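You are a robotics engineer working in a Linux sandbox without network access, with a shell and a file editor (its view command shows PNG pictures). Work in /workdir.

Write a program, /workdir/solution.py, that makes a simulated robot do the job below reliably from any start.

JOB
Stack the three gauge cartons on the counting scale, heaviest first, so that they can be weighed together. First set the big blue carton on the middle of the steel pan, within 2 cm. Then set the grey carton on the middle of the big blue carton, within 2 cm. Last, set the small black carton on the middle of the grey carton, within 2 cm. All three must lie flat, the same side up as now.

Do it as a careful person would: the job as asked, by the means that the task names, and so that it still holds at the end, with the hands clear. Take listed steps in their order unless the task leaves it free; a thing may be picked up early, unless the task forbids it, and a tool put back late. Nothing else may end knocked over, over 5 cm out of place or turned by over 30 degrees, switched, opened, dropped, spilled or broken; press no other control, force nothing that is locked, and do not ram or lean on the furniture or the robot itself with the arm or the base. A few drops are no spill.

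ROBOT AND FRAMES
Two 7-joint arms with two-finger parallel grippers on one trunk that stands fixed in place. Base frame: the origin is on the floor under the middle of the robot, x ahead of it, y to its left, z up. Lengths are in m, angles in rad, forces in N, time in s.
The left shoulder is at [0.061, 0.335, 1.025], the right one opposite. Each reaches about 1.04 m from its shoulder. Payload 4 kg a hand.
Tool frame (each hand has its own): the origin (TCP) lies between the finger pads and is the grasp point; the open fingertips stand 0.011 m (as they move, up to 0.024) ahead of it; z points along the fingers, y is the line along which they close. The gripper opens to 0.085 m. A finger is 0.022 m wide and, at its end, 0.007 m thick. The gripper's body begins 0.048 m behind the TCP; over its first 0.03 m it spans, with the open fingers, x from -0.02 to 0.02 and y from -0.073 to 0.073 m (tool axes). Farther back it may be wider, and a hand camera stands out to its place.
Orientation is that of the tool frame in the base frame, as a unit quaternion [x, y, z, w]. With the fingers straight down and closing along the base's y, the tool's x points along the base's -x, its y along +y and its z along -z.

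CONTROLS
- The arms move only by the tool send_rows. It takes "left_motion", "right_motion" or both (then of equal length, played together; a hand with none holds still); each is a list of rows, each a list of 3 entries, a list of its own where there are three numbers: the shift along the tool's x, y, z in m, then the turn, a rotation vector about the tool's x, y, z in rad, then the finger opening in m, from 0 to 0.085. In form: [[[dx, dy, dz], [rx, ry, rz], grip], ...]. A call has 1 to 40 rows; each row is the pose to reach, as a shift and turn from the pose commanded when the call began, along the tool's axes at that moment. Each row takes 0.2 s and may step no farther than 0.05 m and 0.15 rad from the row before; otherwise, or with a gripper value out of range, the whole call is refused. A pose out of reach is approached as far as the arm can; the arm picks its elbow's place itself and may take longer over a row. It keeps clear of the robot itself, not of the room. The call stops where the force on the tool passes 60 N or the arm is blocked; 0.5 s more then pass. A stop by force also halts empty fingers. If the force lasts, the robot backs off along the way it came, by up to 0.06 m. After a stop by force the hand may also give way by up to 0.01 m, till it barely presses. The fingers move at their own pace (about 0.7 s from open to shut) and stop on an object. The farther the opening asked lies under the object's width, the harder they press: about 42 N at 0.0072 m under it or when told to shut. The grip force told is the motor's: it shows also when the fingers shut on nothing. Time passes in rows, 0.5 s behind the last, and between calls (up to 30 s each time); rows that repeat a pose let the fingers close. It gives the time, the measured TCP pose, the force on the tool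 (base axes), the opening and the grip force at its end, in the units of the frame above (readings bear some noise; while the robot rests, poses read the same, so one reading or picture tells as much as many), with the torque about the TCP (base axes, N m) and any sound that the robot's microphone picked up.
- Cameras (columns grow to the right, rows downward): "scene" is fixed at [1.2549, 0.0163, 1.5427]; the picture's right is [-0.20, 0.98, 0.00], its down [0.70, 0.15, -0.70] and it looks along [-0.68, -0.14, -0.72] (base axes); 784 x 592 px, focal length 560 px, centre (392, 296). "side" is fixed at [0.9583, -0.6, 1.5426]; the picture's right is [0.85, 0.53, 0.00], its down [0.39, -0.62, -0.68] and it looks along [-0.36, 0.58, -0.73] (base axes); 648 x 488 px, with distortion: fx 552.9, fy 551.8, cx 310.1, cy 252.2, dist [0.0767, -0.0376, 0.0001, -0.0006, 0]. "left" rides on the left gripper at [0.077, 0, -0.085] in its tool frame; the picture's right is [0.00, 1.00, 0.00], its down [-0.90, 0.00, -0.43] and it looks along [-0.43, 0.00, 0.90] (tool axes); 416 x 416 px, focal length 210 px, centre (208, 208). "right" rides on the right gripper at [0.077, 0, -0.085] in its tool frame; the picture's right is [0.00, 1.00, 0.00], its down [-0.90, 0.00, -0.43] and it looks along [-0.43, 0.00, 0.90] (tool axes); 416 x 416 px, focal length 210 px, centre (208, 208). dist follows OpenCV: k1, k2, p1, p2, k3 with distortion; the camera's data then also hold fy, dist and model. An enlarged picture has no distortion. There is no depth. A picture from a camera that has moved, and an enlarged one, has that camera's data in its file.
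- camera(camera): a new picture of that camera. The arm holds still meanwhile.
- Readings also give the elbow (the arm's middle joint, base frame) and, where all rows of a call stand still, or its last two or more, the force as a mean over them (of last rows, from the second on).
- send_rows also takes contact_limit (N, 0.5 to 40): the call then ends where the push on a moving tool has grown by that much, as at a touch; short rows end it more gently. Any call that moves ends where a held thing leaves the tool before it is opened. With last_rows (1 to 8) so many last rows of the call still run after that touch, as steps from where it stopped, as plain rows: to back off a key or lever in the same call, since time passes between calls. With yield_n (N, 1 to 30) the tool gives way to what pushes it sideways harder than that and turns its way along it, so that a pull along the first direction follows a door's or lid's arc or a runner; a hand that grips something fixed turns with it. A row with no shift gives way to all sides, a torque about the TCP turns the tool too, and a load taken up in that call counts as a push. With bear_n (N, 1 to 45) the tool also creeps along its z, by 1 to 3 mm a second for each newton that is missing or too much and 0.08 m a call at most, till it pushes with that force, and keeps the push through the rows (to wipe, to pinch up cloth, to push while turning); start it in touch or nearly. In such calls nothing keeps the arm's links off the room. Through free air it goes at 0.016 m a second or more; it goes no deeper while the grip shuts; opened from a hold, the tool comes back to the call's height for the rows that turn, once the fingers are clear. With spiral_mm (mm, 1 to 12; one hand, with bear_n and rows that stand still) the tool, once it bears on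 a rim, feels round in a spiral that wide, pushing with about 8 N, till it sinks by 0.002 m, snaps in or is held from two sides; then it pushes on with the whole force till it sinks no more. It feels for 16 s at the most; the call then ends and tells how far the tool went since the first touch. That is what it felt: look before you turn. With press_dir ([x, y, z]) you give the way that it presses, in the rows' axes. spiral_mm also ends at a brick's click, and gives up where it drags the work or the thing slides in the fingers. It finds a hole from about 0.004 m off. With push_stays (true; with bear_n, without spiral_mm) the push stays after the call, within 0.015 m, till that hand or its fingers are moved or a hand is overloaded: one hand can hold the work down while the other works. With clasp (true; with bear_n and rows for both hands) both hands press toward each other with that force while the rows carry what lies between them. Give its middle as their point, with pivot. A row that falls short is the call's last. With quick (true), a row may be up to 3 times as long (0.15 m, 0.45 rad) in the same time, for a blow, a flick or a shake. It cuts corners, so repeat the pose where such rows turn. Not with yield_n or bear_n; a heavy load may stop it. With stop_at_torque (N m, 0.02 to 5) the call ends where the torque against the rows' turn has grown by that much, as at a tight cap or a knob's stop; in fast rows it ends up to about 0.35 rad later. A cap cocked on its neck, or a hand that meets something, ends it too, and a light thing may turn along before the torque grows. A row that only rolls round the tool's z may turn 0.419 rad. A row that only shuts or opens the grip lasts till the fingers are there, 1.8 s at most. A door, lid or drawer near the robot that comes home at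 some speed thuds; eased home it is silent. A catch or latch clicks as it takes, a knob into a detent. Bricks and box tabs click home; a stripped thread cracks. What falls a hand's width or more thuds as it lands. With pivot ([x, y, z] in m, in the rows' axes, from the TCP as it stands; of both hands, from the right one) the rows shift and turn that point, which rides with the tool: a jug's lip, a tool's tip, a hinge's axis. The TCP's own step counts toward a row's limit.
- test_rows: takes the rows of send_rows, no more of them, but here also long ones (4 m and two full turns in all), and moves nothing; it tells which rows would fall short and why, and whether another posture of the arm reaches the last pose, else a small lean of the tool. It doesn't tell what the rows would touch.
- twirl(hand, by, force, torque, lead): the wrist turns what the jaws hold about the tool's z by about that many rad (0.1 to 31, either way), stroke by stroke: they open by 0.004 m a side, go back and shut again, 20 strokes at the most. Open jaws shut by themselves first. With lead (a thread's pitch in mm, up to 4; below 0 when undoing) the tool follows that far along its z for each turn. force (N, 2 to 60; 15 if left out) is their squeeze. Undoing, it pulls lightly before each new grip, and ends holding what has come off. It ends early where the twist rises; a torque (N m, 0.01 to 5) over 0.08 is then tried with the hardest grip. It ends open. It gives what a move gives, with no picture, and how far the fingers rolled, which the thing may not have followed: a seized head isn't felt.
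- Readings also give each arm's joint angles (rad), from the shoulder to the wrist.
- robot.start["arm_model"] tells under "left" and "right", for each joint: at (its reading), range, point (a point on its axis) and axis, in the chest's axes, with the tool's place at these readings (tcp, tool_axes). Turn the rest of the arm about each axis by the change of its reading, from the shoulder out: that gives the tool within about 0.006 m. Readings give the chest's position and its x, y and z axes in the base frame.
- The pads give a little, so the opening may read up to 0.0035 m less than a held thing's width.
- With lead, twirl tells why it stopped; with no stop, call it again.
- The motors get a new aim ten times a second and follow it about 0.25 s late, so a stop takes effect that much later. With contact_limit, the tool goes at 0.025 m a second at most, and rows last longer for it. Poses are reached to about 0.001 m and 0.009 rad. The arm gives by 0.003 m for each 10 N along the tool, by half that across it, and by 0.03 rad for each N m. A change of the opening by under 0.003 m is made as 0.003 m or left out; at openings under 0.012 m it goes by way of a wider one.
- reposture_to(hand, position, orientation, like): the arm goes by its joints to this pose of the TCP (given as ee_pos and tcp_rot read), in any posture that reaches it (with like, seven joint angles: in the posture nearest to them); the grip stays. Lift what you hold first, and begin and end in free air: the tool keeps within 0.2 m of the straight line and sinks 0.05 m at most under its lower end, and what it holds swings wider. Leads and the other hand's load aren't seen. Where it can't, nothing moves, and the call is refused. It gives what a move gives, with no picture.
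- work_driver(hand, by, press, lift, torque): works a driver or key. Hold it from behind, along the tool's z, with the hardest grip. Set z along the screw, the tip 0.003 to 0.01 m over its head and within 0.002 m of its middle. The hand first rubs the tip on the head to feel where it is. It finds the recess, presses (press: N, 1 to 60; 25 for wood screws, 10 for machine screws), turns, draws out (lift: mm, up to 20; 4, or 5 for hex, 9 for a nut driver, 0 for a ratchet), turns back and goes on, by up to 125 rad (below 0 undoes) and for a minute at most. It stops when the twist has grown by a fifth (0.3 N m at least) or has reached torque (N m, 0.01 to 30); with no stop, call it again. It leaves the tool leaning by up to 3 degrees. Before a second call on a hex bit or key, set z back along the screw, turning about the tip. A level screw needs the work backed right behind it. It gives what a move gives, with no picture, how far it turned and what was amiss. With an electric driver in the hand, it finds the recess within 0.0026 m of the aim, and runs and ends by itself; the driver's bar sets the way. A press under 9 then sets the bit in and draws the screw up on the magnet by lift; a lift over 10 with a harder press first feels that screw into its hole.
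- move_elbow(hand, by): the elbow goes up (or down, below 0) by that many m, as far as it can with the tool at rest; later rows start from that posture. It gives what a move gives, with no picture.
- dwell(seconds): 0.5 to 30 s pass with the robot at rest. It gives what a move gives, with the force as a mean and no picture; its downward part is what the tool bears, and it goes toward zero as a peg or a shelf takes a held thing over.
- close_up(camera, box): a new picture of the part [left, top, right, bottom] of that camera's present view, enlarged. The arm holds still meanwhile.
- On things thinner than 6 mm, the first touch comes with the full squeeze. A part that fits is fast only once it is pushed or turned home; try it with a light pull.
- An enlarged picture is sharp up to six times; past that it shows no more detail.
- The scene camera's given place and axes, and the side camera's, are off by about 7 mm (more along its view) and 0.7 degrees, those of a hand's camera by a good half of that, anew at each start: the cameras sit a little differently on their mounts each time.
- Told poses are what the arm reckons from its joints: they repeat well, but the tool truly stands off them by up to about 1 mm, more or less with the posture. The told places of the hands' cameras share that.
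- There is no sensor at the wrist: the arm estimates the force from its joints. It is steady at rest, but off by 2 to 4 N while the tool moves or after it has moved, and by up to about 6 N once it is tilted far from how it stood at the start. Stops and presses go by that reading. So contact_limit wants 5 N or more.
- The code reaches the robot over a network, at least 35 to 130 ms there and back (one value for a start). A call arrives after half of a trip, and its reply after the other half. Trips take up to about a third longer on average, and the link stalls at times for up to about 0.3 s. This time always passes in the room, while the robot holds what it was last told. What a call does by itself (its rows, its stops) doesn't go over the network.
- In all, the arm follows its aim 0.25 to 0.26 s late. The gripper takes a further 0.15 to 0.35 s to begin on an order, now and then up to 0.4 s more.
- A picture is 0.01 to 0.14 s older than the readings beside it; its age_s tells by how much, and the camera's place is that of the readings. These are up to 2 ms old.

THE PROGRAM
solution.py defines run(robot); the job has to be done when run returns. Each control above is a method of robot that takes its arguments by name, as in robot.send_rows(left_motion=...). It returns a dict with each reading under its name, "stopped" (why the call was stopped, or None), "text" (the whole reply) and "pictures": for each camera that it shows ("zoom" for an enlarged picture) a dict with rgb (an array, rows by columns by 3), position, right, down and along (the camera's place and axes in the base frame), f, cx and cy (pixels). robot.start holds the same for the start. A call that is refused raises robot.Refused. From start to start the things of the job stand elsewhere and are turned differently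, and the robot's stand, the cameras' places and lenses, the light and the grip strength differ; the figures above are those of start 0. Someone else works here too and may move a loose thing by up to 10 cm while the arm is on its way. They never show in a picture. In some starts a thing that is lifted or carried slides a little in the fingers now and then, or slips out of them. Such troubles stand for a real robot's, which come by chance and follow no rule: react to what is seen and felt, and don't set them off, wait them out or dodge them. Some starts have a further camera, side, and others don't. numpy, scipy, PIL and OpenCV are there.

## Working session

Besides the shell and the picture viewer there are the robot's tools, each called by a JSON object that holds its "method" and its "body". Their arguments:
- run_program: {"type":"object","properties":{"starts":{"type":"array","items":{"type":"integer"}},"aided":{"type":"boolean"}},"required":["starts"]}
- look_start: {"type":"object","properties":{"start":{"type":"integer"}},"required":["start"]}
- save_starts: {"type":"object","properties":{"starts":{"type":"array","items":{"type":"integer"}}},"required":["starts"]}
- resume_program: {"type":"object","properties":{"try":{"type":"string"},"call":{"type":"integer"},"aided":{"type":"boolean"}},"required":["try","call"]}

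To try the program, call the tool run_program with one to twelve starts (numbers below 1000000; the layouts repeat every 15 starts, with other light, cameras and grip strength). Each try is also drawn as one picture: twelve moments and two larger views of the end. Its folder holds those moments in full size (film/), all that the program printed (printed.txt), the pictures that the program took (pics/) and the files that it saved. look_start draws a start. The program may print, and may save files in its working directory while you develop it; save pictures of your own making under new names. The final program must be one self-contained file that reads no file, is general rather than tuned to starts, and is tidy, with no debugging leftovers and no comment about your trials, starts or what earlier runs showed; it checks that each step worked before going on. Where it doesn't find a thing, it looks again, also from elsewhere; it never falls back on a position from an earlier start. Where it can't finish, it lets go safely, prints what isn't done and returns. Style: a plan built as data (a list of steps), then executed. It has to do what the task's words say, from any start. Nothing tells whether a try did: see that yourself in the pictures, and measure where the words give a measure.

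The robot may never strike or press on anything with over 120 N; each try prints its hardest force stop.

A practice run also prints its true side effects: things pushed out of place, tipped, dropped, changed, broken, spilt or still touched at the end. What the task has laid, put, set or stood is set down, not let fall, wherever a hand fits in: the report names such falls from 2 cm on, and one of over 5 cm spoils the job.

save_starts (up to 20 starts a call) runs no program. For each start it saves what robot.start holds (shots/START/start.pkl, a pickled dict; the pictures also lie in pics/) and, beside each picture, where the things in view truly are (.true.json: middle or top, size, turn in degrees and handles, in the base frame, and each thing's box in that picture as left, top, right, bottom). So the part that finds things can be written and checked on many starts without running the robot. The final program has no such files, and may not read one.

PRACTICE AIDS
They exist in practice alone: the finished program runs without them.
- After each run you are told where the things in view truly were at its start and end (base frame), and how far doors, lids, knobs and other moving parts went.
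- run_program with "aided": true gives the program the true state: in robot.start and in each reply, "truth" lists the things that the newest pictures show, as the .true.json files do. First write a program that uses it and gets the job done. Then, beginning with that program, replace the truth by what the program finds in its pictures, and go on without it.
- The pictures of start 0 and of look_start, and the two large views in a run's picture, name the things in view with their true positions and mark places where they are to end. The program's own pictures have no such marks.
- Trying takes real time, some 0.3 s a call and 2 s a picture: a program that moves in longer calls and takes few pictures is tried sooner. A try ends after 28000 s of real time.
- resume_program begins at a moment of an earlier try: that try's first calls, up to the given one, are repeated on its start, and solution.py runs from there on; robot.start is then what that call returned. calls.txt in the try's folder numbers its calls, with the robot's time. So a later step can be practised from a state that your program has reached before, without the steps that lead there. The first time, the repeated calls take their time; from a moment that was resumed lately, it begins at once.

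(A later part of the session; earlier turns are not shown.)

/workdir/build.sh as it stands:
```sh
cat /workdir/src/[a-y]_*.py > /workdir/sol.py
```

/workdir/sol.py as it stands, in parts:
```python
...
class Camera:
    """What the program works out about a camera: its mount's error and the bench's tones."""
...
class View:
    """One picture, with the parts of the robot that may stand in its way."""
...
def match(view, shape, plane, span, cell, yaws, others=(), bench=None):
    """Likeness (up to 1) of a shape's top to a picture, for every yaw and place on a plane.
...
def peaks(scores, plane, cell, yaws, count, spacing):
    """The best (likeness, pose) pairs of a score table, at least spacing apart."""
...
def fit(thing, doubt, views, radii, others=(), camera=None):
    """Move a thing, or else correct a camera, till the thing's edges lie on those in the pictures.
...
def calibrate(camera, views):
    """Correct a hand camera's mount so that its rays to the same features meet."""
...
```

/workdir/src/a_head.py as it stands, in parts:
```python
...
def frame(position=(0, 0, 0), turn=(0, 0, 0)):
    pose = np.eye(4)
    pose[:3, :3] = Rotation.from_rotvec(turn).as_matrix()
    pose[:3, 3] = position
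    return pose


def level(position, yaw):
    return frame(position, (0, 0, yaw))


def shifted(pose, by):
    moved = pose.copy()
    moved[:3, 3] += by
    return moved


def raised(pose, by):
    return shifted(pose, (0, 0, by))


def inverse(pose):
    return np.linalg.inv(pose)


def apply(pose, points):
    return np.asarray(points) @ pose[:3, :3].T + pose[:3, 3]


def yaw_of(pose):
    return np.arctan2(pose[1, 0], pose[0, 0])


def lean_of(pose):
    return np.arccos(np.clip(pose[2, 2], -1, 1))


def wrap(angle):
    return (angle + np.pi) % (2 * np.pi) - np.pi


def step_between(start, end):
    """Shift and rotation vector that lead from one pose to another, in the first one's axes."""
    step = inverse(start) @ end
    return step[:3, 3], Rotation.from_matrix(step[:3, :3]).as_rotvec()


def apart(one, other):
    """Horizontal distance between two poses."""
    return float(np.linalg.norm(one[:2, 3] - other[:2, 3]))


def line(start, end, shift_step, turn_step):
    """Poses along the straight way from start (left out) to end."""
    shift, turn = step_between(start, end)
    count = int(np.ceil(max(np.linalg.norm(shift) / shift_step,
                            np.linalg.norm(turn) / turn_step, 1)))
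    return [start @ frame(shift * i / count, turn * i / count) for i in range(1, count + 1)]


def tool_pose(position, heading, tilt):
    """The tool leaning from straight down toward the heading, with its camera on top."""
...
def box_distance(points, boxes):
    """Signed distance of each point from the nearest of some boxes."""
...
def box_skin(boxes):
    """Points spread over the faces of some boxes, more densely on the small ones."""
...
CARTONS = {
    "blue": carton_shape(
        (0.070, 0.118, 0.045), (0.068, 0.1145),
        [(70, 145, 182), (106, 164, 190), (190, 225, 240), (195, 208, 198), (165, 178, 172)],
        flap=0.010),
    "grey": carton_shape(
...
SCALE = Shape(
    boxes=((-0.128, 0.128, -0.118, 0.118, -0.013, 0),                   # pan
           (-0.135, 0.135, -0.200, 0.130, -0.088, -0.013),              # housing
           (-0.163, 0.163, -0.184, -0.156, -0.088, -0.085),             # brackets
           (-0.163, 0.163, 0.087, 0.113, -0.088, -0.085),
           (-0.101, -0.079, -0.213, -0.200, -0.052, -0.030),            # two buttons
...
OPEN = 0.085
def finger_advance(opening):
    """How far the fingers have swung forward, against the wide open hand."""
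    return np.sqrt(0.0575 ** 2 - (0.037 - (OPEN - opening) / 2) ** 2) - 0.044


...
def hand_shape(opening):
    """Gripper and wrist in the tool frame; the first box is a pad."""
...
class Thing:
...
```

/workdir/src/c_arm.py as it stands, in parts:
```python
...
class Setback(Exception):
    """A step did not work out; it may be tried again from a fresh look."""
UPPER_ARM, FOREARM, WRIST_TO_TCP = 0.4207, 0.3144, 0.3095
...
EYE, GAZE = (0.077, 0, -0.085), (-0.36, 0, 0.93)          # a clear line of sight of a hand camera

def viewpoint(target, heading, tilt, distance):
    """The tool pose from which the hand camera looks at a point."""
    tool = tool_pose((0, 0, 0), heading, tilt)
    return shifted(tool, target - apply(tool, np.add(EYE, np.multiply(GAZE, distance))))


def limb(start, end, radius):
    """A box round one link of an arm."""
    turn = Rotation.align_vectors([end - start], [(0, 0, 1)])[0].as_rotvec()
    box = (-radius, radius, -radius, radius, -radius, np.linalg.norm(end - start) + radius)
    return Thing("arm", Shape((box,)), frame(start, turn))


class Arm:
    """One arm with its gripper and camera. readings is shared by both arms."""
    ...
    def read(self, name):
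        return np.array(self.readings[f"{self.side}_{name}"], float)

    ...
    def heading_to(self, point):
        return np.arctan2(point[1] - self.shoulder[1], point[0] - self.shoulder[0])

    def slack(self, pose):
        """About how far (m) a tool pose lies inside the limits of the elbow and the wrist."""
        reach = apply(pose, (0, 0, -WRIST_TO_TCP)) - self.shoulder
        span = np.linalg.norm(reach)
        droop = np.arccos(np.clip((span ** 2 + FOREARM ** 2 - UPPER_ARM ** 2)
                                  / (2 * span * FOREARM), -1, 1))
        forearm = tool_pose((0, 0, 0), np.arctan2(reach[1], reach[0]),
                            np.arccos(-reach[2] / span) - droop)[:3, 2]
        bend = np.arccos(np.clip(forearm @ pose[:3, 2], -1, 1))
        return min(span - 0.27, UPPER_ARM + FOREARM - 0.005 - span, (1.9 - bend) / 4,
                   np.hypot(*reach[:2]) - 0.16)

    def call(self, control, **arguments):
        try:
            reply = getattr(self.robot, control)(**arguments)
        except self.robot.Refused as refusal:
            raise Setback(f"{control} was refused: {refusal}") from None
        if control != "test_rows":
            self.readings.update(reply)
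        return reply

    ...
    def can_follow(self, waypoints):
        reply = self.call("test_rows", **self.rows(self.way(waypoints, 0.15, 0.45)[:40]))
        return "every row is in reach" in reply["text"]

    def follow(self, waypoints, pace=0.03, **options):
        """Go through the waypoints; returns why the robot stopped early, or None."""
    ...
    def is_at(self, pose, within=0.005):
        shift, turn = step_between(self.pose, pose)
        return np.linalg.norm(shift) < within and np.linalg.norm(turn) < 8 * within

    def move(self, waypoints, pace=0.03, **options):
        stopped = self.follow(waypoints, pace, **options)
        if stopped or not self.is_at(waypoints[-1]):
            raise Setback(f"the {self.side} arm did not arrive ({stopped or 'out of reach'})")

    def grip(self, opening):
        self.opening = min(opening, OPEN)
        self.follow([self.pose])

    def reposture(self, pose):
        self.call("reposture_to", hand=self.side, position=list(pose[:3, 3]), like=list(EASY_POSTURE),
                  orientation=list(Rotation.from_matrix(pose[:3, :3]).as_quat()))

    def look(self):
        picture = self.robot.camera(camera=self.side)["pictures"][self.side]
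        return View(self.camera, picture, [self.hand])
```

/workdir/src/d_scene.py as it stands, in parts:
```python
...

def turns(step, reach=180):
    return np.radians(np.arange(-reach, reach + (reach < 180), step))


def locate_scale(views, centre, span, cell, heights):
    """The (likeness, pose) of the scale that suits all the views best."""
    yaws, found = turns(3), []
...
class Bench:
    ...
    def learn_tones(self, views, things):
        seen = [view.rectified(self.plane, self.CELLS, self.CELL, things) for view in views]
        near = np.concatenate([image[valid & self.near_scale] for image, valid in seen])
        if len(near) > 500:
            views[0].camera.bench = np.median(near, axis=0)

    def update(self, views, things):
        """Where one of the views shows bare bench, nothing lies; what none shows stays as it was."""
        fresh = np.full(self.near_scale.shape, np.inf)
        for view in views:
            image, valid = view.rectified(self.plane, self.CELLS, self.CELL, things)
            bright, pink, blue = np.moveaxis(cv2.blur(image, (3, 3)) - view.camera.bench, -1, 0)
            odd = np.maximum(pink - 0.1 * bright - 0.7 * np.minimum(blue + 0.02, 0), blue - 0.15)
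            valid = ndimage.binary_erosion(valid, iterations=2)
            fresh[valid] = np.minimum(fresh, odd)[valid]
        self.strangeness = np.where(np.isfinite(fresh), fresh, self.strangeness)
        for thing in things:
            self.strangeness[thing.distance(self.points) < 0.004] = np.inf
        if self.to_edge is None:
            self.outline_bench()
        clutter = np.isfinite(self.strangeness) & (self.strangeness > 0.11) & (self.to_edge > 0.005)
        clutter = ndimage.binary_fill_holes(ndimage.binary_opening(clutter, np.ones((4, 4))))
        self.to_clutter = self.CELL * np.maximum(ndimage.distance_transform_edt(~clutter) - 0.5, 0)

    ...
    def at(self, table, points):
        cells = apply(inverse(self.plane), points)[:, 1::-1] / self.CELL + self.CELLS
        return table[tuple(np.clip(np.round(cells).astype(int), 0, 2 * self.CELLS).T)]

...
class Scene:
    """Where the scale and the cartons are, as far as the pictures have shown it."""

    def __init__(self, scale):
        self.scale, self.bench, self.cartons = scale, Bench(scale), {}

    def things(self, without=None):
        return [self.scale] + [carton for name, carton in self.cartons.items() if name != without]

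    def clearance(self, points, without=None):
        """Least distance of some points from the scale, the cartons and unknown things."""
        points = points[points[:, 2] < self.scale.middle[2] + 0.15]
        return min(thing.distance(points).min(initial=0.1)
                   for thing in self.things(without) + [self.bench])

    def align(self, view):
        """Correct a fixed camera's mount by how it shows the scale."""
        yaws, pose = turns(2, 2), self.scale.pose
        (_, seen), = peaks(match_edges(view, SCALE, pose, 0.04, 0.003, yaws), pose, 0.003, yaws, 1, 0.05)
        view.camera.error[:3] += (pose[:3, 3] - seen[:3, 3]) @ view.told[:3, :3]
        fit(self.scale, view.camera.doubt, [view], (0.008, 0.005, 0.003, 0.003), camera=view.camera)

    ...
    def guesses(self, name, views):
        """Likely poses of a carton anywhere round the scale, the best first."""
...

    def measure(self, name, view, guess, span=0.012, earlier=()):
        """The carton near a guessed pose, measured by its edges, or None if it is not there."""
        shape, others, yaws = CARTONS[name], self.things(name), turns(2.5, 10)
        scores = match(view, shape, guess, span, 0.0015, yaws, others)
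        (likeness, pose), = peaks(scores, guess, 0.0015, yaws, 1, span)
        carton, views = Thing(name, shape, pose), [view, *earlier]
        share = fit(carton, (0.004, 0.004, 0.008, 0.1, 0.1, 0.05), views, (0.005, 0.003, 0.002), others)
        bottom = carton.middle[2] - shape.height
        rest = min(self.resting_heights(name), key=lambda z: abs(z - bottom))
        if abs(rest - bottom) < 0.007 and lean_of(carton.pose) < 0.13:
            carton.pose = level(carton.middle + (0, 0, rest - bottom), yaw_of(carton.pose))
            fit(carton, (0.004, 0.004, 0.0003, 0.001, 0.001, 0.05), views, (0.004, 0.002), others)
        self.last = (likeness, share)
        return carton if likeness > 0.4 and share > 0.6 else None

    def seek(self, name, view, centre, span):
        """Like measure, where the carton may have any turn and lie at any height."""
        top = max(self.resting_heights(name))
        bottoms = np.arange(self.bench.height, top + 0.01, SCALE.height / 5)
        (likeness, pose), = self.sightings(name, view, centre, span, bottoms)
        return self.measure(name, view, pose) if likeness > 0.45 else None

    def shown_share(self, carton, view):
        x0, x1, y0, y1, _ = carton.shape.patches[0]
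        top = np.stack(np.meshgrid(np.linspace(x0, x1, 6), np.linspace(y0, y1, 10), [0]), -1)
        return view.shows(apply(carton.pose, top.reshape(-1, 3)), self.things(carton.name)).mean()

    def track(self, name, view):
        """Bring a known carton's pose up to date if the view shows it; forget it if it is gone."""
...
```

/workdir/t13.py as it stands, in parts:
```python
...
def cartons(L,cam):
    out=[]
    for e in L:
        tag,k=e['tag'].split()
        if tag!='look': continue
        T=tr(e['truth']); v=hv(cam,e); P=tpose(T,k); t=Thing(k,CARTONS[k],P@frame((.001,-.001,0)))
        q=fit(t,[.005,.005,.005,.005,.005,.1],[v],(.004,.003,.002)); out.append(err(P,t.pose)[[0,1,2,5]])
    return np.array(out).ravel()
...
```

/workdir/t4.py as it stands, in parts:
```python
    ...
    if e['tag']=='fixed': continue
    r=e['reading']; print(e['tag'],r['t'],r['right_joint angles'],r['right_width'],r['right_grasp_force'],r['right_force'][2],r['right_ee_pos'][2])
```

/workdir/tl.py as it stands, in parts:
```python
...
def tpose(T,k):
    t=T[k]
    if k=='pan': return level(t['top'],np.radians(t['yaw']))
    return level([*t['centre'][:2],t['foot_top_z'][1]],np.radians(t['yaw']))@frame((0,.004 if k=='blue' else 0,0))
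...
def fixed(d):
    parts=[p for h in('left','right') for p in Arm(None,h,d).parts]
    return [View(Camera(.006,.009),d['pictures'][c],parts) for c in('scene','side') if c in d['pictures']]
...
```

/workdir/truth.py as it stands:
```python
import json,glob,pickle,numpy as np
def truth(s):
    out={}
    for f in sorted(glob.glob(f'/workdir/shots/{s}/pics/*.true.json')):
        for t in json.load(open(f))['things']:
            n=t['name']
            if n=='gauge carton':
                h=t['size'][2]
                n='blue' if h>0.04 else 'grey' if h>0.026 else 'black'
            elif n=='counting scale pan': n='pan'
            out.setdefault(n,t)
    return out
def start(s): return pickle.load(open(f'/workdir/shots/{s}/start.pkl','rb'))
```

View /workdir/pics/a.png

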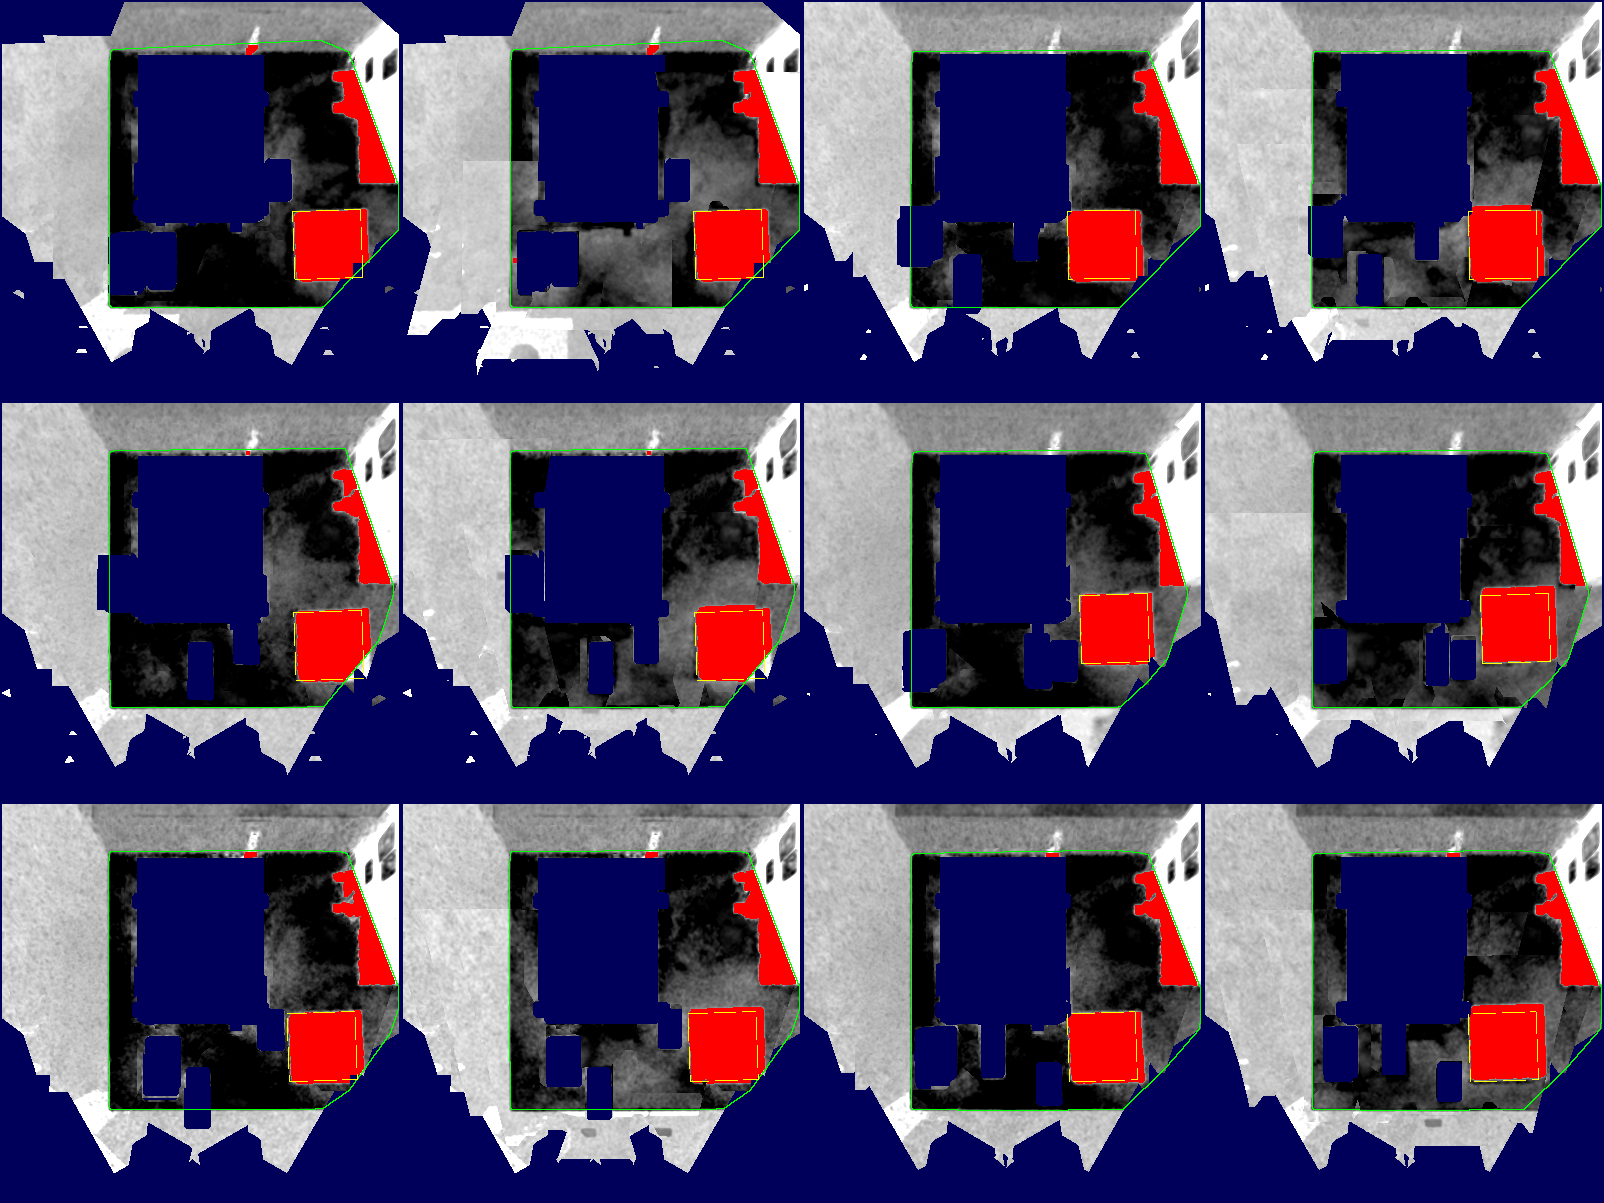

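```bash
cd /workdir; python - <<'E'
c=open('src/c_arm.py').read()
i=c.index('    def slack('); j=c.index('    def call(')
c=c[:i]+'''    def slack(self, poses, lift=0.0):
        """About how far (m) tool poses lie inside the limits of the elbow and the wrist."""
        along = poses[..., :3, 2]
        reach = poses[..., :3, 3] + (0, 0, lift) - WRIST_TO_TCP * along - self.shoulder
        span, out = np.linalg.norm(reach, axis=-1), np.linalg.norm(reach[..., :2], axis=-1)
        droop = np.arccos(np.clip((span ** 2 + FOREARM ** 2 - UPPER_ARM ** 2)
                                  / (2 * span * FOREARM), -1, 1))
        forearm = np.arctan2(out, -reach[..., 2]) - droop
        bend = np.arccos(np.clip(np.sin(forearm) * (reach * along)[..., :2].sum(-1) / out
                                 - np.cos(forearm) * along[..., 2], -1, 1))
        return np.min([span - 0.27, UPPER_ARM + FOREARM - 0.005 - span, (1.9 - bend) / 4,
                       out - 0.16], axis=0)

    def viewpoint(self, target, heading, tilt, distance):
        """A tool pose in reach, turned about as asked, from which the camera looks at a point."""
        sight = np.add(EYE, np.multiply(GAZE, distance))
        choices = sorted(itertools.product(turns(10), np.radians(np.arange(-10, 71, 5))),
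                         key=lambda choice: abs(choice[0]) + 2 * abs(choice[1] - tilt))
        for turn, lean in choices:
            tool = tool_pose((0, 0, 0), heading + turn, lean)
            tool = shifted(tool, target - apply(tool, sight))
            if self.slack(tool) > 0.02:
                return tool
        raise Setback(f"the {self.side} hand cannot look there")

'''+c[j:]
i=c.index('def viewpoint(target'); j=c.index('def limb(')
c=c[:i]+c[j:]
open('src/c_arm.py','w').write(c)
d=open('src/d_scene.py').read()
t='''def turns(step, reach=180):
    return np.radians(np.arange(-reach, reach + (reach < 180), step))


'''
d=d.replace(t,'').replace("self.to_edge > 0.005","self.to_edge > 0.008")
d=d.replace('''    def shown_share(''','''    def measure_held(self, carton, view, pivot):
        """A held carton's pose; it may have slid in the fingers and swung about the pivot."""
        found = []
        for swing, sink in itertools.product(turns(6, 30), (0, 0.006, 0.012)):
            plane = raised(pivot @ frame(turn=(0, swing, 0)) @ inverse(pivot) @ carton.pose, -sink)
            scores = match(view, carton.shape, plane, 0.03, 0.0015, [0.0])
            found += peaks(scores, plane, 0.0015, [0.0], 1, 0.03)
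        likeness, pose = max(found, key=lambda sight: sight[0])
        seen = carton.at(pose)
        share = fit(seen, (0.002, 0.004, 0.004, 0.08, 0.01, 0.02), [view], (0.004, 0.003, 0.002))
        self.last = (likeness, share)
        return seen if likeness > 0.3 and share > 0.6 else None

    def shown_share(''')
open('src/d_scene.py','w').write(d)
a=open('src/a_head.py').read()
a=a.replace('''def inverse(pose):''','''def no_lower_than(pose, height):
    return raised(pose, max(height - pose[2, 3], 0))


def inverse(pose):''').replace('''def step_between(''','''def turns(step, reach=180):
    """Angles from -reach to reach, both given in degrees."""
    return np.radians(np.arange(-reach, reach + (reach < 180), step))


def step_between(''')
open('src/a_head.py','w').write(a)
E
cat > src/e_plan.py <<'E'

# ------------------------------------------------------------------------------ planning

HOVER = 0.025       # height from which a carton is set down
FLOAT = 0.004       # height at which a carton is drawn out from under something


@dataclass
class Grasp:
    arm: Arm
    local: np.ndarray       # the tool's pose in the carton's frame
    opening: float          # with which the fingers go down beside it
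    goal: np.ndarray        # where the carton goes


def hand_skin(pose, opening):
    return apply(pose, box_skin(hand_shape(round(opening, 4)).boxes))


@lru_cache(maxsize=None)
def holds(shape):
    """Ways to hold a carton across its width: tool poses in its frame, and their merits."""
    hand = hand_shape(shape.width)
    x0, x1, _, _, z0, z1 = hand.boxes[0]
    pad = np.stack(np.meshgrid(np.linspace(x0, x1, 12), [0], np.linspace(z0, z1, 20)), -1).reshape(-1, 3)
    rest = box_skin(hand.boxes)
    rest = rest[rest[:, 2] < z0 - 0.001]
    depths = [depth for depth in (0.009, 0.012, 0.015, 0.02, 0.025) if depth < shape.height - 0.0025]
    poses, merits = [], []
    for heading, tilt, depth in itertools.product(
            (np.pi / 2, -np.pi / 2), np.radians(np.arange(-16, 69, 4)), depths):
        tool = tool_pose((0, 0, 0), heading, tilt)
        tool = raised(tool, -depth - apply(tool, pad)[:, 2].min())
        touching = apply(tool, pad)[apply(tool, pad)[:, 2] < 0]
        for offset in (0, -0.012, 0.012, -0.022, 0.022):
            pose = shifted(tool, (0, offset - touching[:, 1].mean(), 0))
            if box_distance(apply(pose, rest), shape.boxes).min() > 0.0019:
                poses.append(pose)
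                merits.append(depth / 0.025 - 0.25 * abs(tilt - 0.7) - 35 * abs(offset))
    return np.array(poses), np.array(merits)


def plan_grasp(scene, carton, goals, arms, failed):
    """The best grasp that takes a carton to one of the (pose, cost) goals, or None.

    arms pairs each arm with a cost; tool poses like those in failed are avoided.
    """
    locals_, merits = holds(carton.shape)
    tools = carton.pose @ locals_
    for pose in failed:
        alike = np.einsum("nij,ij->n", tools[:, :3, :3], pose[:3, :3]) > 2.98
        merits = merits - alike * (np.linalg.norm(tools[:, :3, 3] - pose[:3, 3], axis=1) < 0.03)
    targets, costs = (np.array(column) for column in zip(*goals))
    ends, options = targets[:, None] @ locals_, []
    for arm, cost in arms:
        slack = np.minimum(np.minimum(arm.slack(tools), arm.slack(tools, 0.1)),
                           np.minimum(arm.slack(ends), arm.slack(ends, HOVER)))
        worth = np.where(slack > 0, merits - cost - costs[:, None] + 24 * np.minimum(slack, 0.025), -np.inf)
        for hold, goal in enumerate(worth.argmax(0)):
            if slack[goal, hold] > 0:
                options += [(worth[goal, hold], gap, arm, hold, goal) for gap in (0.0075, 0.005, 0.003)]
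    best, best_worth = None, -np.inf
    for worth, gap, arm, hold, goal in sorted(options, key=lambda o: -o[0] - 200 * o[1]):
        if worth + 200 * gap <= best_worth:
            break
        opening, room = carton.shape.width + 2 * gap, gap
        for pose in [raised(tools[hold], lift) for lift in (0, 0.02, 0.04)] + [ends[goal, hold]]:
            room = min(room, scene.clearance(hand_skin(pose, opening), carton.name))
            if room < 0.002 or worth + 200 * room <= best_worth:
                break
        else:
            best, best_worth = Grasp(arm, locals_[hold], opening, targets[goal]), worth + 200 * room
    return best


def plan_way_out(scene, carton, grasp):
    """The sideways shift, mostly none, after which a held carton can be lifted straight up."""
    points = np.concatenate([carton.skin, hand_skin(carton.pose @ grasp.local, carton.shape.width)])
    points = points + (0, 0, FLOAT)
    now = scene.clearance(points, carton.name)

    def room(shift):
        way = [shift * part for part in (0.3, 0.6, 1)]
        way += [shift + (0, 0, lift) for lift in np.arange(0.01, 0.1, 0.01)]
        return min(scene.clearance(points + step, carton.name) for step in way)

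    shifts = [np.zeros(3)] + [apply(level((0, 0, 0), yaw_of(carton.pose) + turn), (length, 0, 0))
                              for length in (0.012, 0.025, 0.04, 0.06) for turn in turns(45)]
    return next((shift for shift in shifts if room(shift) > min(now, 0.006) - 0.0005), None)


def plan_drag(scene, carton, arm, opening):
    """How to draw a hemmed-in carton into the open with the fingertips on its top.

    Returns the tool pose that touches it and the shift, or None.
    """
    skin = carton.skin
    waist = skin[abs(box_skin(carton.shape.boxes)[:, 1]) < 0.025]
    now = scene.clearance(skin + (0, 0, FLOAT), carton.name)
    shifts = []
    for length, turn in itertools.product((0.02, 0.035, 0.05, 0.075, 0.1), turns(22.5)):
        shift = apply(level((0, 0, 0), yaw_of(carton.pose) + turn), (length, 0, 0))
        free = all(scene.clearance(skin + (0, 0, FLOAT) + shift * part, carton.name)
                   > min(now + 0.1 * length * part, 0.005) - 0.002 for part in np.linspace(0.1, 1, 8))
        if free and scene.bench.at(scene.bench.to_edge, waist + shift).min() > 0.005:
            shifts.append((min(scene.clearance(waist + shift, carton.name), 0.045) - 0.12 * length, shift))
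    tip = finger_advance(opening) + 0.011
    for _, shift in sorted(shifts, key=lambda choice: -choice[0])[:6]:
        for tilt, heading in itertools.product(np.radians((10, 25, 40, 55)), turns(30)):
            tool = tool_pose((0, 0, 0), yaw_of(carton.pose) + heading, tilt)
            tool = shifted(tool, carton.middle - apply(tool, (-0.011, 0, tip)))
            poses = [raised(tool, 0.04), tool, shifted(tool, shift / 2), shifted(tool, shift)]
            if arm.slack(np.array(poses)).min() > 0.02 and all(
                    scene.clearance(hand_skin(pose, opening), carton.name) > 0.003 for pose in poses):
                return tool, shift
    return None


def stack_goals(shape, support):
    """Poses on the middle of a support, the more costly the less they are in line with it."""
    return [(level(support.middle + (0, 0, shape.height), yaw_of(support.pose) + turn),
             0.5 * abs(wrap(2 * turn))) for turn in turns(5)]


def spare_goals(scene, carton):
    """Poses on bare bench in front of the scale, the more costly the less room they have."""
    goals, bench = [], scene.bench
    for x, y in itertools.product(np.arange(-0.3, 0.31, 0.025), np.arange(-0.45, -0.24, 0.02)):
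        pose = scene.scale.pose @ frame((x, y, carton.shape.height - SCALE.height))
        skin = carton.at(pose).skin
        if bench.at(bench.to_edge, skin).min() > 0.008:
            room = scene.clearance(skin, carton.name)
            if room > 0.015:
                goals += [(pose @ level((0, 0, 0), turn), 30 * (0.045 - min(room, 0.045)) + abs(x))
                          for turn in (0, np.pi)]
    if not goals:
        raise Setback(f"the bench has no room for the {carton.name} carton")
    return goals
E
cat > src/f_job.py <<'E'

# ----------------------------------------------------------------------------------- job

TOLERANCE = 0.012       # from the middle; leaves room for the cameras' error within the 2 cm
SQUEEZE = 0.005         # how far under a carton's width the fingers are asked to close
HIGH_VIEWS = ((-0.12, -35, 40, 0.42), (-0.12, 35, 40, 0.42))
LOW_VIEWS = ((-0.2, 30, 25, 0.3), (-0.12, 35, 45, 0.3), (-0.15, 0, 60, 0.3), (-0.12, -40, 45, 0.3),
             (-0.2, -30, 25, 0.3), (-0.15, 0, 25, 0.3), (-0.16, 0, 40, 0.24))


class Job:
    """The robot's skills, and what it knows while it uses them."""

    def __init__(self, robot):
        self.robot, self.readings = robot, dict(robot.start)
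        self.arms = [Arm(robot, side, self.readings) for side in ("left", "right")]
        self.fixed = {name: Camera(0.006, 0.009) for name in ("scene", "side")
                      if name in robot.start["pictures"]}
        self.arm = None         # the one at work; the other is parked
        self.scene = None
        self.held = None        # the carton in the hand, with its pose in the tool frame
        self.failed = []        # tool poses of grasps that did not work

    # Moving

    def rest_pose(self, arm):
        place = arm.shoulder + (0.24, 0.115 * np.sign(arm.shoulder[1]), 0.125)
        return shifted(arm.pose, place - arm.pose[:3, 3])

    def park(self, arm):
        if arm is self.arm and self.scene:
            self.rise()
            arm.reposture(tool_pose(self.rest_pose(arm)[:3, 3], 0, 0.1))
        else:
            arm.follow([no_lower_than(arm.pose, arm.shoulder[2] + 0.125), self.rest_pose(arm)])
        if arm is self.arm:
            self.arm = None

    def use(self, arm):
        if self.arm not in (None, arm):
            self.park(self.arm)
        self.arm = arm
        if arm.camera.bench is None:
            views = self.circle(self.scene.scale.pose, HIGH_VIEWS + LOW_VIEWS)
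            calibrate(arm.camera, views)
            self.scene.bench.learn_tones(views, self.scene.things())

    def high_over(self, pose):
        """A pose in reach, near the given one and high enough to change posture at."""
        floor = self.scene.scale.middle[2] + 0.27 if self.scene else self.arm.shoulder[2] + 0.1
        pose = no_lower_than(pose, floor)
        heading = self.arm.heading_to(pose[:3, 3])
        shifts = sorted(np.arange(-0.3, 0.21, 0.02), key=abs)
        near = np.array([shifted(pose, s * np.array([np.cos(heading), np.sin(heading), 0])) for s in shifts])
        return near[np.minimum(self.arm.slack(near), 0.03).argmax()]

    def rise(self):
        self.arm.follow([raised(self.arm.pose, 0.04), self.high_over(raised(self.arm.pose, 0.04))])

    def route(self, goal):
        """Waypoints to a pose: up, across with room to spare, and down."""
        start = self.arm.pose
        if not self.scene:
            return [goal]
        points = hand_skin(np.eye(4), max(self.arm.opening, self.arm.width))
        if self.held:
            points = np.concatenate([points, self.held.skin])
        for floor in np.arange(min(start[2, 3], goal[2, 3]), self.scene.bench.height + 0.6, 0.015):
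            ends = [no_lower_than(start, floor), no_lower_than(goal, floor)]
            clouds = (apply(pose, points) for pose in ends[:1] + line(*ends, 0.02, 0.1))
            if all(cloud[:, 2].min() > self.scene.bench.height + 0.035
                   and self.scene.clearance(cloud) > 0.018 for cloud in clouds):
                return ends + [goal]
        raise Setback("there is no clear way for the hand")

    def travel(self, goal, fresh_posture=False):
        way = self.route(goal)
        if fresh_posture or not self.arm.can_follow(way):
            self.rise()
            self.arm.reposture(self.high_over(goal))
            way = self.route(goal)
        self.arm.move(way)

    def feel_down(self, pose, pace):
        """Go down toward a pose till something is met; returns the height still missing."""
        arm = self.arm
        for _ in range(4):
            height = arm.pose[2, 3]
            stopped = arm.follow([pose], pace, contact_limit=6)
            if not stopped or height - arm.pose[2, 3] < 0.0015 or arm.pose[2, 3] - pose[2, 3] < 0.002:
                break
        return arm.pose[2, 3] - pose[2, 3]

    # Looking

    def overview(self):
        parts = [part for arm in self.arms for part in arm.parts] + self.load()
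        return [View(camera, self.robot.camera(camera=name)["pictures"][name], parts)
                for name, camera in self.fixed.items()]

    def load(self):
        return [self.held.at(self.arm.pose @ self.held.pose)] if self.held else []

    def circle(self, scale_pose, plan):
        """Hand pictures of the scale, each planned as (place along it, turn, tilt, distance)."""
        views = []
        for y, turn, tilt, distance in plan:
            heading = yaw_of(scale_pose) + np.radians(90 + turn)
            pose = self.arm.viewpoint(apply(scale_pose, (0, y, 0)), heading, np.radians(tilt), distance)
            self.travel(pose, fresh_posture=(y, turn, tilt, distance) == HIGH_VIEWS[0])
            views.append(self.arm.look())
        return views

    def wide_views(self):
        """Pictures to find the scale in: from the fixed cameras, then from each hand in turn."""
        yield from self.overview()
        for arm, heading in itertools.product(self.arms, turns(45, 45)):
            if self.arm not in (None, arm):
                self.park(self.arm)
            self.arm = arm
            place = arm.shoulder + (0.5 * np.cos(heading), 0.5 * np.sin(heading), 0.2)
            arm.reposture(tool_pose(place, heading, 0.9))
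            yield arm.look()

    def survey(self):
        """Find the scale, calibrate the cameras on it, and map the cartons and the bench."""
        for arm in self.arms:
            self.park(arm)
        middle = np.mean([arm.shoulder for arm in self.arms], axis=0)
        for view in self.wide_views():
            likeness, pose = locate_scale([view], middle + (0.6, 0, 0), 0.8, 0.007,
                                          middle[2] + np.arange(-0.28, 0.03, 0.04))
            if likeness > 0.45 and self.inspect(pose):
                return
        raise Setback("the scale was not found")

    def inspect(self, pose):
        """Measure the scale at a guessed pose with the nearer hand; False if it is not there."""
        arm = min(self.arms, key=lambda a: np.linalg.norm(a.shoulder - apply(pose, (0, -0.5, 0))))
        if self.arm not in (None, arm):
            self.park(self.arm)
        self.arm = arm
        views = self.circle(pose, HIGH_VIEWS)
        likeness, pose = locate_scale(views, pose[:3, 3], 0.18, 0.005,
                                      pose[2, 3] + np.arange(-0.12, 0.13, 0.02))
        if likeness < 0.45:
            return False
        views += self.circle(pose, LOW_VIEWS)
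        calibrate(arm.camera, views)
        scale = Thing("scale", SCALE, pose)
        if fit(scale, (0.01, 0.01, 0.01, 0.0003, 0.0003, 0.03), views, (0.014, 0.008, 0.004, 0.003)) < 0.6:
            return False
        scene = Scene(scale)
        scene.bench.learn_tones(views, [scale])
        for name in CARTONS:
            for view in views[:2]:
                for guess in scene.guesses(name, [view])[:1]:
                    carton = name not in scene.cartons and scene.seek(name, view, guess[:3, 3], 0.05)
                    if carton:
                        scene.cartons[name] = carton
        scene.bench.update(views, scene.things())
        self.scene = scene
        return True

    def fixed_views(self):
        views = self.overview()
        for view in views:
            if view.camera.bench is None:
                self.scene.align(view)
                self.scene.bench.learn_tones([view], self.scene.things())
        return [view for view in views if view.camera.bench is not None]

    def look_at(self, pose, distance=0.24):
        """A hand picture of a carton's place, taken along its length from the arm's side."""
        radial = self.arm.heading_to(pose[:3, 3])
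        heading = radial + wrap(2 * (yaw_of(pose) + np.pi / 2 - radial)) / 2
        self.travel(self.arm.viewpoint(pose[:3, 3], heading, 0.7, distance))
        return self.arm.look()

    def places_to_look(self, name):
        scene = self.scene
        if name in scene.cartons:
            yield scene.cartons.pop(name).pose
        self.rise()
        yield from scene.guesses(name, self.fixed_views())[:3]
        for x, y in ((0, -0.3), (0, 0), (0.22, -0.3), (-0.2, -0.3), (-0.2, 0), (0.24, 0)):
            view = self.look_at(scene.scale.pose @ frame((x, y, -0.04)), 0.4)
            yield from scene.guesses(name, [view])[:1]

    def find(self, name):
        """Measure a carton from close by, and with it whatever lies round it."""
        scene = self.scene
        for place in self.places_to_look(name):
            view = self.look_at(place)
            carton = scene.measure(name, view, place) or scene.seek(name, view, place[:3, 3], 0.14)
            if carton and apart(carton.pose, place) > 0.03:
                view = self.look_at(carton.pose)
                carton = scene.measure(name, view, carton.pose)
            if carton:
                scene.cartons[name] = carton
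                for other in CARTONS:
                    if other in scene.cartons and other != name:
                        scene.track(other, view)
                scene.bench.update([view], scene.things())
                return carton
        raise Setback(f"the {name} carton was not found")

    # Handling

    def pick(self, carton, goals):
        """Take a carton up so that it can go to one of the goals; returns the grasp, or None."""
        scene, name = self.scene, carton.name
        arms = [(arm, 0 if arm is self.arm else 1.5) for arm in self.arms]
        grasp = plan_grasp(scene, carton, goals, arms, self.failed)
        shift = plan_way_out(scene, carton, grasp) if grasp else None
        if shift is None:
            return None
        self.use(grasp.arm)
        arm, tool = self.arm, carton.pose @ grasp.local
        arm.opening = grasp.opening
        for fresh_posture in (False, True, None):
            if fresh_posture is None:
                self.failed.append(tool)
                raise Setback(f"the arm cannot carry the {name} carton with this grasp")
            self.travel(tool @ frame(tool[:3, :3].T @ carton.pose[:3, 2] * 0.045), fresh_posture)
            end = grasp.goal @ grasp.local
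            if arm.can_follow([tool, no_lower_than(tool, end[2, 3] + HOVER), raised(end, HOVER), end]):
                break
        carton = self.still_there(carton, 0.005)
        tool = carton.pose @ grasp.local
        arm.move([shifted(tool, carton.pose[:3, 2] * 0.04)])
        if self.feel_down(tool, 0.005) > 0.003:
            self.failed.append(tool)
            raise Setback(f"the fingers met something beside the {name} carton")
        carton = self.still_there(carton, 0.005)
        arm.grip(carton.shape.width - SQUEEZE)
        if abs(arm.width - carton.shape.width) > 0.004 or arm.read("grasp_force") < 5:
            self.failed.append(tool)
            raise Setback(f"the fingers did not get hold of the {name} carton")
        self.held = scene.cartons.pop(name).at(inverse(arm.pose) @ carton.pose)
        out = shifted(raised(arm.pose, FLOAT), shift)
        arm.move([raised(arm.pose, FLOAT), out, raised(out, 0.03)], 0.01)
        return grasp

    def still_there(self, carton, within):
        view = self.arm.look()
        seen = self.scene.measure(carton.name, view, carton.pose, strict=False)
        if not seen or apart(seen.pose, carton.pose) > within:
            raise Setback(f"the {carton.name} carton is no longer where it was")
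        self.scene.cartons[carton.name] = seen
        return seen

    def check_hold(self):
        """Look how the held carton sits in the fingers; returns the picture."""
        arm, (carton,) = self.arm, self.load()
        if arm.width < carton.shape.width - 0.004 or arm.read("grasp_force") < 3:
            raise Setback(f"the {carton.name} carton has slipped out")
        view = arm.look()
        seen = self.scene.measure_held(carton, view, arm.pose @ frame((0, 0, 0.008)))
        if seen:
            shift, turn = step_between(carton.pose, seen.pose)
            slide = frame((0, shift[1], shift[2] * (abs(shift[2]) > 0.004)),
                          (turn[0] * (abs(turn[0]) > 0.06), 0, 0))
            self.held = self.held.at(self.held.pose @ slide)
        view.blockers += self.load()
        return view

    def tool_for(self, goal):
        """The tool pose that puts the held carton at a goal, as level as the arm's reach allows."""
        tool = goal @ inverse(self.held.pose)
        swung = np.array([goal @ frame(turn=(swing, 0, 0)) @ inverse(goal) @ tool
                          for swing in sorted(turns(2, 30), key=abs)])
        return swung[np.minimum(self.arm.slack(swung, HOVER), 0.001).argmax()]

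    def put_down(self, goal):
        arm, name = self.arm, self.held.name
        for _ in range(2):
            self.travel(raised(self.tool_for(goal), HOVER))
            self.check_hold()
            if arm.is_at(raised(self.tool_for(goal), HOVER), 0.004):
                break
        tool = self.tool_for(goal)
        arm.move([raised(tool, 0.012)], 0.005)
        missing = self.feel_down(raised(tool, -0.008), 0.0015)
        if not 0.001 < missing < 0.022:
            raise Setback(f"the {name} carton did not meet its support at the right height")
        self.release()

    def release(self):
        arm, (carton,) = self.arm, self.load()
        arm.grip(carton.shape.width + 0.012)
        self.scene.cartons[carton.name] = carton.at(level(carton.middle, yaw_of(carton.pose)))
        self.held = None
        arm.follow([shifted(arm.pose, (0, 0, 0.045) - 0.03 * arm.pose[:3, 2] * (1, 1, 0))], 0.015)
        arm.opening = OPEN

    def set_aside(self, name):
        carton = self.find(name)
        grasp = self.pick(carton, spare_goals(self.scene, carton))
        if grasp:
            self.put_down(grasp.goal)
        else:
            self.drag(carton)

    def drag(self, carton):
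        arm, opening = self.arm, 0.02
        plan = plan_drag(self.scene, carton, arm, opening)
        if plan is None:
            raise Setback(f"the fingers have no room at the {carton.name} carton")
        tool, shift = plan
        arm.opening = opening
        self.travel(raised(tool, 0.04))
        arm.move([raised(tool, 0.01)], 0.01)
        if not 0.001 < self.feel_down(raised(tool, -0.008), 0.0015) < 0.014:
            raise Setback(f"the fingertips missed the {carton.name} carton")
        arm.follow([shifted(arm.pose, shift)], 0.005, bear_n=8, press_dir=list(-arm.pose[2, :3]))
        self.scene.cartons[carton.name] = carton.at(shifted(carton.pose, shift))
        arm.follow([raised(arm.pose, 0.05)], 0.015)
        arm.opening = OPEN

    def recover(self):
        """After a setback: set down what is still held, and get the hand up into free air."""
        arm = self.arm
        if self.held and arm.width > self.held.shape.width - 0.004 and arm.read("grasp_force") > 3:
            goals = spare_goals(self.scene, self.held)
            ease = [min(arm.slack(goal @ inverse(self.held.pose)), 0.02) * 100 - cost for goal, cost in goals]
            self.put_down(goals[int(np.argmax(ease))][0])
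        elif self.held:
            (carton,), self.held = self.load(), None
            below = self.scene.bench.height + carton.shape.height
            self.scene.cartons[carton.name] = carton.at(level((*carton.middle[:2], below), yaw_of(carton.pose)))
            arm.follow([raised(arm.pose, 0.05)], 0.015)
        elif arm:
            arm.grip(max(arm.opening, arm.width + 0.008) if arm.read("grasp_force") > 3 else arm.opening)
            arm.follow([raised(arm.pose, 0.05)], 0.015)
        if arm:
            arm.opening = OPEN

    # The steps of the plan, and their checks

    def thing(self, name):
        return self.scene.scale if name == "scale" else self.scene.cartons.get(name)

    def lies_on(self, name, support, within=TOLERANCE):
        upper, lower = self.thing(name), self.thing(support)
        return bool(upper and lower and apart(upper.pose, lower.pose) < within
                    and abs(upper.middle[2] - upper.shape.height - lower.middle[2]) < 0.008
                    and lean_of(upper.pose) < 0.1)

    def cover_of(self, thing, without):
        """The name of the highest carton that lies over the middle of a thing, if any."""
        over = [carton for carton in self.scene.cartons.values()
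                if carton.name != without and carton.middle[2] > thing.middle[2] + 0.01
                and carton.distance(np.append(thing.middle[:2], carton.middle[2])) < 0.045]
        return max(over, key=lambda carton: carton.middle[2]).name if over else None

    def stack(self, name, support):
        """Work toward a carton lying on the middle of its support."""
        self.use(self.arm or self.arms[1])
        known = self.thing(name)
        cover = known and self.cover_of(known, name)
        if cover and self.lies_on(cover, name, 0.07):
            return self.set_aside(cover)
        carton = self.find(name)
        if self.lies_on(name, support) or not self.thing(support):
            return None
        cover = self.cover_of(self.thing(support), name)
        if cover:
            return self.set_aside(cover)
        base = self.thing(support)
        grasp = self.pick(carton, stack_goals(carton.shape, base))
        if grasp is None:
            return self.set_aside(name)
        goal = grasp.goal
        if support != "scale":
            goal = self.check_support(base, goal)
        self.put_down(goal)
        return self.find(name)

    def check_support(self, base, goal):
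        """On the way to a goal, look whether its support still lies there; returns the goal."""
        scene, end = self.scene, raised(self.tool_for(goal), HOVER + 0.015)
        back = (self.arm.pose[:3, 3] - end[:3, 3]) * (1, 1, 0)
        self.travel(shifted(end, back * min(0.17 / (np.linalg.norm(back) + 1e-6), 1)))
        view = self.check_hold()
        if scene.shown_share(base, view) < 0.6:
            view = max(self.fixed_views(), key=lambda v: scene.shown_share(base, v), default=view)
        scene.track(base.name, view)
        now = scene.cartons.get(base.name)
        if not now or apart(now.pose, base.pose) > 0.008:
            raise Setback(f"the {base.name} carton has been moved")
        return goal

    def is_surveyed(self):
        return self.scene is not None

    def withdraw(self):
        self.park(self.arm)

    def is_withdrawn(self):
        return self.arm is None


# ---------------------------------------------------------------------------------- plan

@dataclass(frozen=True)
class Step:
    what: str
    do: object
    is_done: object
    arguments: tuple = ()
    tries: int = 3


PLAN = [
    Step("find the scale and the cartons", Job.survey, Job.is_surveyed),
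    Step("set the blue carton on the middle of the pan", Job.stack, Job.lies_on, ("blue", "scale"), 10),
    Step("set the grey carton on the blue one", Job.stack, Job.lies_on, ("grey", "blue"), 10),
    Step("set the black carton on the grey one", Job.stack, Job.lies_on, ("black", "grey"), 10),
    Step("take the hands clear", Job.withdraw, Job.is_withdrawn),
]


def run(robot):
    """Always work on the first step that does not hold, so that what comes undone is redone."""
    job, tries = Job(robot), dict.fromkeys(PLAN, 0)
    while True:
        step = next((step for step in PLAN if not step.is_done(job, *step.arguments)), None)
        if step is None or tries[step] == step.tries:
            break
        tries[step] += 1
        try:
            step.do(job, *step.arguments)
        except Setback as setback:
            print(f"{step.what}: {setback}")
            job.recover()
    print("done" if step is None else f"not done: {step.what}")
E
python - <<'E'
d=open('/workdir/src/d_scene.py').read()
d=d.replace("def measure(self, name, view, guess, span=0.012, earlier=()):","def measure(self, name, view, guess, span=0.012, strict=True):").replace("Thing(name, shape, pose), [view, *earlier]","Thing(name, shape, pose), [view]").replace("likeness > 0.4 and share > 0.6 else None\n\n    def seek","likeness > (0.45 if strict else 0.25) and share > 0.6 else None\n\n    def seek")
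open('/workdir/src/d_scene.py','w').write(d)
E
sh build.sh; cat > t19.py <<'E'
from tl import *
D=pickle.load(open('bench.pkl','rb'))
for s in range(15):
    d=start(s); T=truth(s); S=Scene(Thing('scale',SCALE,tpose(T,'pan'))); b=S.bench
    if s in D: S0,V,F,tray=D[s]; S.cartons=dict(S0.cartons); b.learn_tones(V[:3],[S.scale]); b.update(V[1:4],S.things())
    else:
        loc=apply(inverse(S.scale.pose),b.points); b.to_clutter=np.ones(b.near_scale.shape); b.to_edge=ndimage.distance_transform_edt((loc[...,0]>-.225)&(loc[...,1]>-.42))*b.CELL
    S.cartons={k:Thing(k,CARTONS[k],tpose(T,k)) for k in CARTONS}
    arms=[Arm(None,h,d) for h in('left','right')]; base=S.scale; out=f'{s:2d}'
    for k in CARTONS:
        t0=time.time(); c=S.cartons[k]; g=plan_grasp(S,c,stack_goals(c.shape,base),[(arms[0],1.5),(arms[1],0)],[])
        if g is None:
            p=plan_drag(S,c,arms[1],.02); out+=f' | {k} DRAG {p and (apply(inverse(c.pose),c.middle+p[1])*1000,np.degrees(np.arccos(-p[0][2,2])).round())} {time.time()-t0:.1f}s'
            c=S.cartons[k]=c.at(shifted(c.pose,p[1])); g=plan_grasp(S,c,stack_goals(c.shape,base),[(arms[0],1.5),(arms[1],0)],[])
        w=plan_way_out(S,c,g); sk=hand_skin(g.local,c.shape.width); tool=c.pose@g.local
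        out+=f' | {k} {g.arm.side[0]} tilt{np.degrees(np.arctan2(g.local[1,2],-g.local[2,2])):.0f} y{g.local[1,3]*1000:.0f} d{-sk[:,2].min()*1000:.0f} gap{(g.opening-c.shape.width)*500:.1f} cl{S.clearance(hand_skin(tool,g.opening),k)*1000:.0f} yaw{np.degrees(wrap(yaw_of(g.goal)-yaw_of(base.pose))):.0f} sl{g.arm.slack(g.goal@g.local,HOVER)*1000:.0f}'+(f' out{w is not None and w[:2]*1000}' if w is None or w.any() else '')+f' {time.time()-t0:.1f}s'
        base=S.cartons[k]=c.at(g.goal)
    print(out)
E
time python t19.py
```

```text
 0 | blue r tilt40 y-2 d25 gap7.5 cl43 yaw0 sl33 0.4s | grey r tilt40 y-5 d25 gap7.5 cl69 yaw0 sl26 0.3s | black r tilt44 y-7 d15 gap7.5 cl100 yaw0 sl37 0.2s
 1 | blue r tilt-12 y1 d9 gap7.5 cl7 yaw-180 sl97 0.5s | grey r tilt-24 y3 d25 gap7.5 cl12 yaw0 sl150 0.1s | black DRAG (array([14.1, 14.1,  0. ]), np.float64(10.0)) 2.5s | black r tilt28 y-5 d15 gap5.0 cl5 yaw-180 sl160 2.8s
 2 | blue r tilt32 y-2 d25 gap7.5 cl19 yaw0 sl32 0.1s | grey r tilt40 y-5 d25 gap7.5 cl100 yaw0 sl63 0.1s | black r tilt40 y-7 d15 gap7.5 cl68 yaw0 sl56 0.1s
 3 | blue r tilt44 y-1 d25 gap7.5 cl17 yaw0 sl35 0.1s | grey r tilt44 y-5 d25 gap7.5 cl83 yaw0 sl29 0.1s | black r tilt48 y-7 d15 gap7.5 cl15 yaw0 sl41 out[-17.7  17.7] 0.3s
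 4 | blue r tilt48 y-1 d25 gap7.5 cl54 yaw-5 sl21 0.1s | grey r tilt48 y-5 d25 gap7.5 cl19 yaw-5 sl22 0.1s | black r tilt52 y-7 d15 gap7.5 cl100 yaw0 sl35 0.1s
 5 | blue l tilt32 y-14 d9 gap5.0 cl3 yaw-50 sl5 1.5s | grey r tilt52 y-6 d20 gap7.5 cl43 yaw10 sl22 0.1s | black r tilt56 y-7 d15 gap7.5 cl18 yaw0 sl33 out[ 8.5 -8.5] 0.2s
 6 | blue r tilt48 y-1 d25 gap7.5 cl66 yaw0 sl33 0.1s | grey r tilt48 y-5 d25 gap7.5 cl10 yaw0 sl28 0.1s | black r tilt52 y-7 d15 gap7.5 cl92 yaw0 sl40 0.1s
 7 | blue r tilt64 y-4 d12 gap7.5 cl24 yaw0 sl25 0.1s | grey r tilt64 y-8 d12 gap7.5 cl77 yaw0 sl24 0.1s | black r tilt64 y-8 d12 gap7.5 cl91 yaw-5 sl30 0.1s
 8 | blue r tilt44 y-1 d25 gap7.5 cl15 yaw0 sl40 0.1s | grey r tilt44 y-5 d25 gap7.5 cl29 yaw0 sl34 0.1s | black r tilt44 y-7 d15 gap7.5 cl100 yaw0 sl28 0.1s
 9 | blue r tilt48 y-1 d25 gap7.5 cl63 yaw0 sl36 0.1s | grey r tilt48 y-8 d9 gap7.5 cl9 yaw0 sl30 0.1s | black r tilt48 y-7 d15 gap7.5 cl55 yaw0 sl26 0.1s
10 | blue r tilt52 y-3 d20 gap7.5 cl40 yaw0 sl22 0.1s | grey r tilt52 y-6 d20 gap7.5 cl67 yaw-5 sl23 0.1s | black r tilt56 y-7 d15 gap7.5 cl59 yaw0 sl35 0.1s
11 | blue r tilt40 y-2 d25 gap7.5 cl10 yaw0 sl44 0.1s | grey r tilt40 y-5 d25 gap7.5 cl100 yaw0 sl37 0.1s | black r tilt40 y-19 d15 gap7.5 cl6 yaw0 sl41 0.2s
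12 | blue r tilt44 y-1 d25 gap7.5 cl38 yaw0 sl41 0.1s | grey r tilt44 y-5 d25 gap7.5 cl52 yaw0 sl34 0.1s | black r tilt44 y-7 d15 gap7.5 cl24 yaw0 sl28 0.1s
13 | blue r tilt48 y-1 d25 gap7.5 cl36 yaw0 sl33 0.1s | grey r tilt48 y-5 d25 gap7.5 cl42 yaw0 sl28 out[-12.  -0.] 0.1s | black r tilt52 y-7 d15 gap7.5 cl25 yaw0 sl40 0.1s
14 | blue r tilt48 y-5 d9 gap7.5 cl6 yaw0 sl23 0.2s | grey r tilt48 y-5 d25 gap7.5 cl76 yaw-5 sl26 0.1s | black r tilt52 y-7 d15 gap7.5 cl98 yaw0 sl38 0.1s
real	0m19.994s
user	0m25.811s
sys	0m0.388s
```

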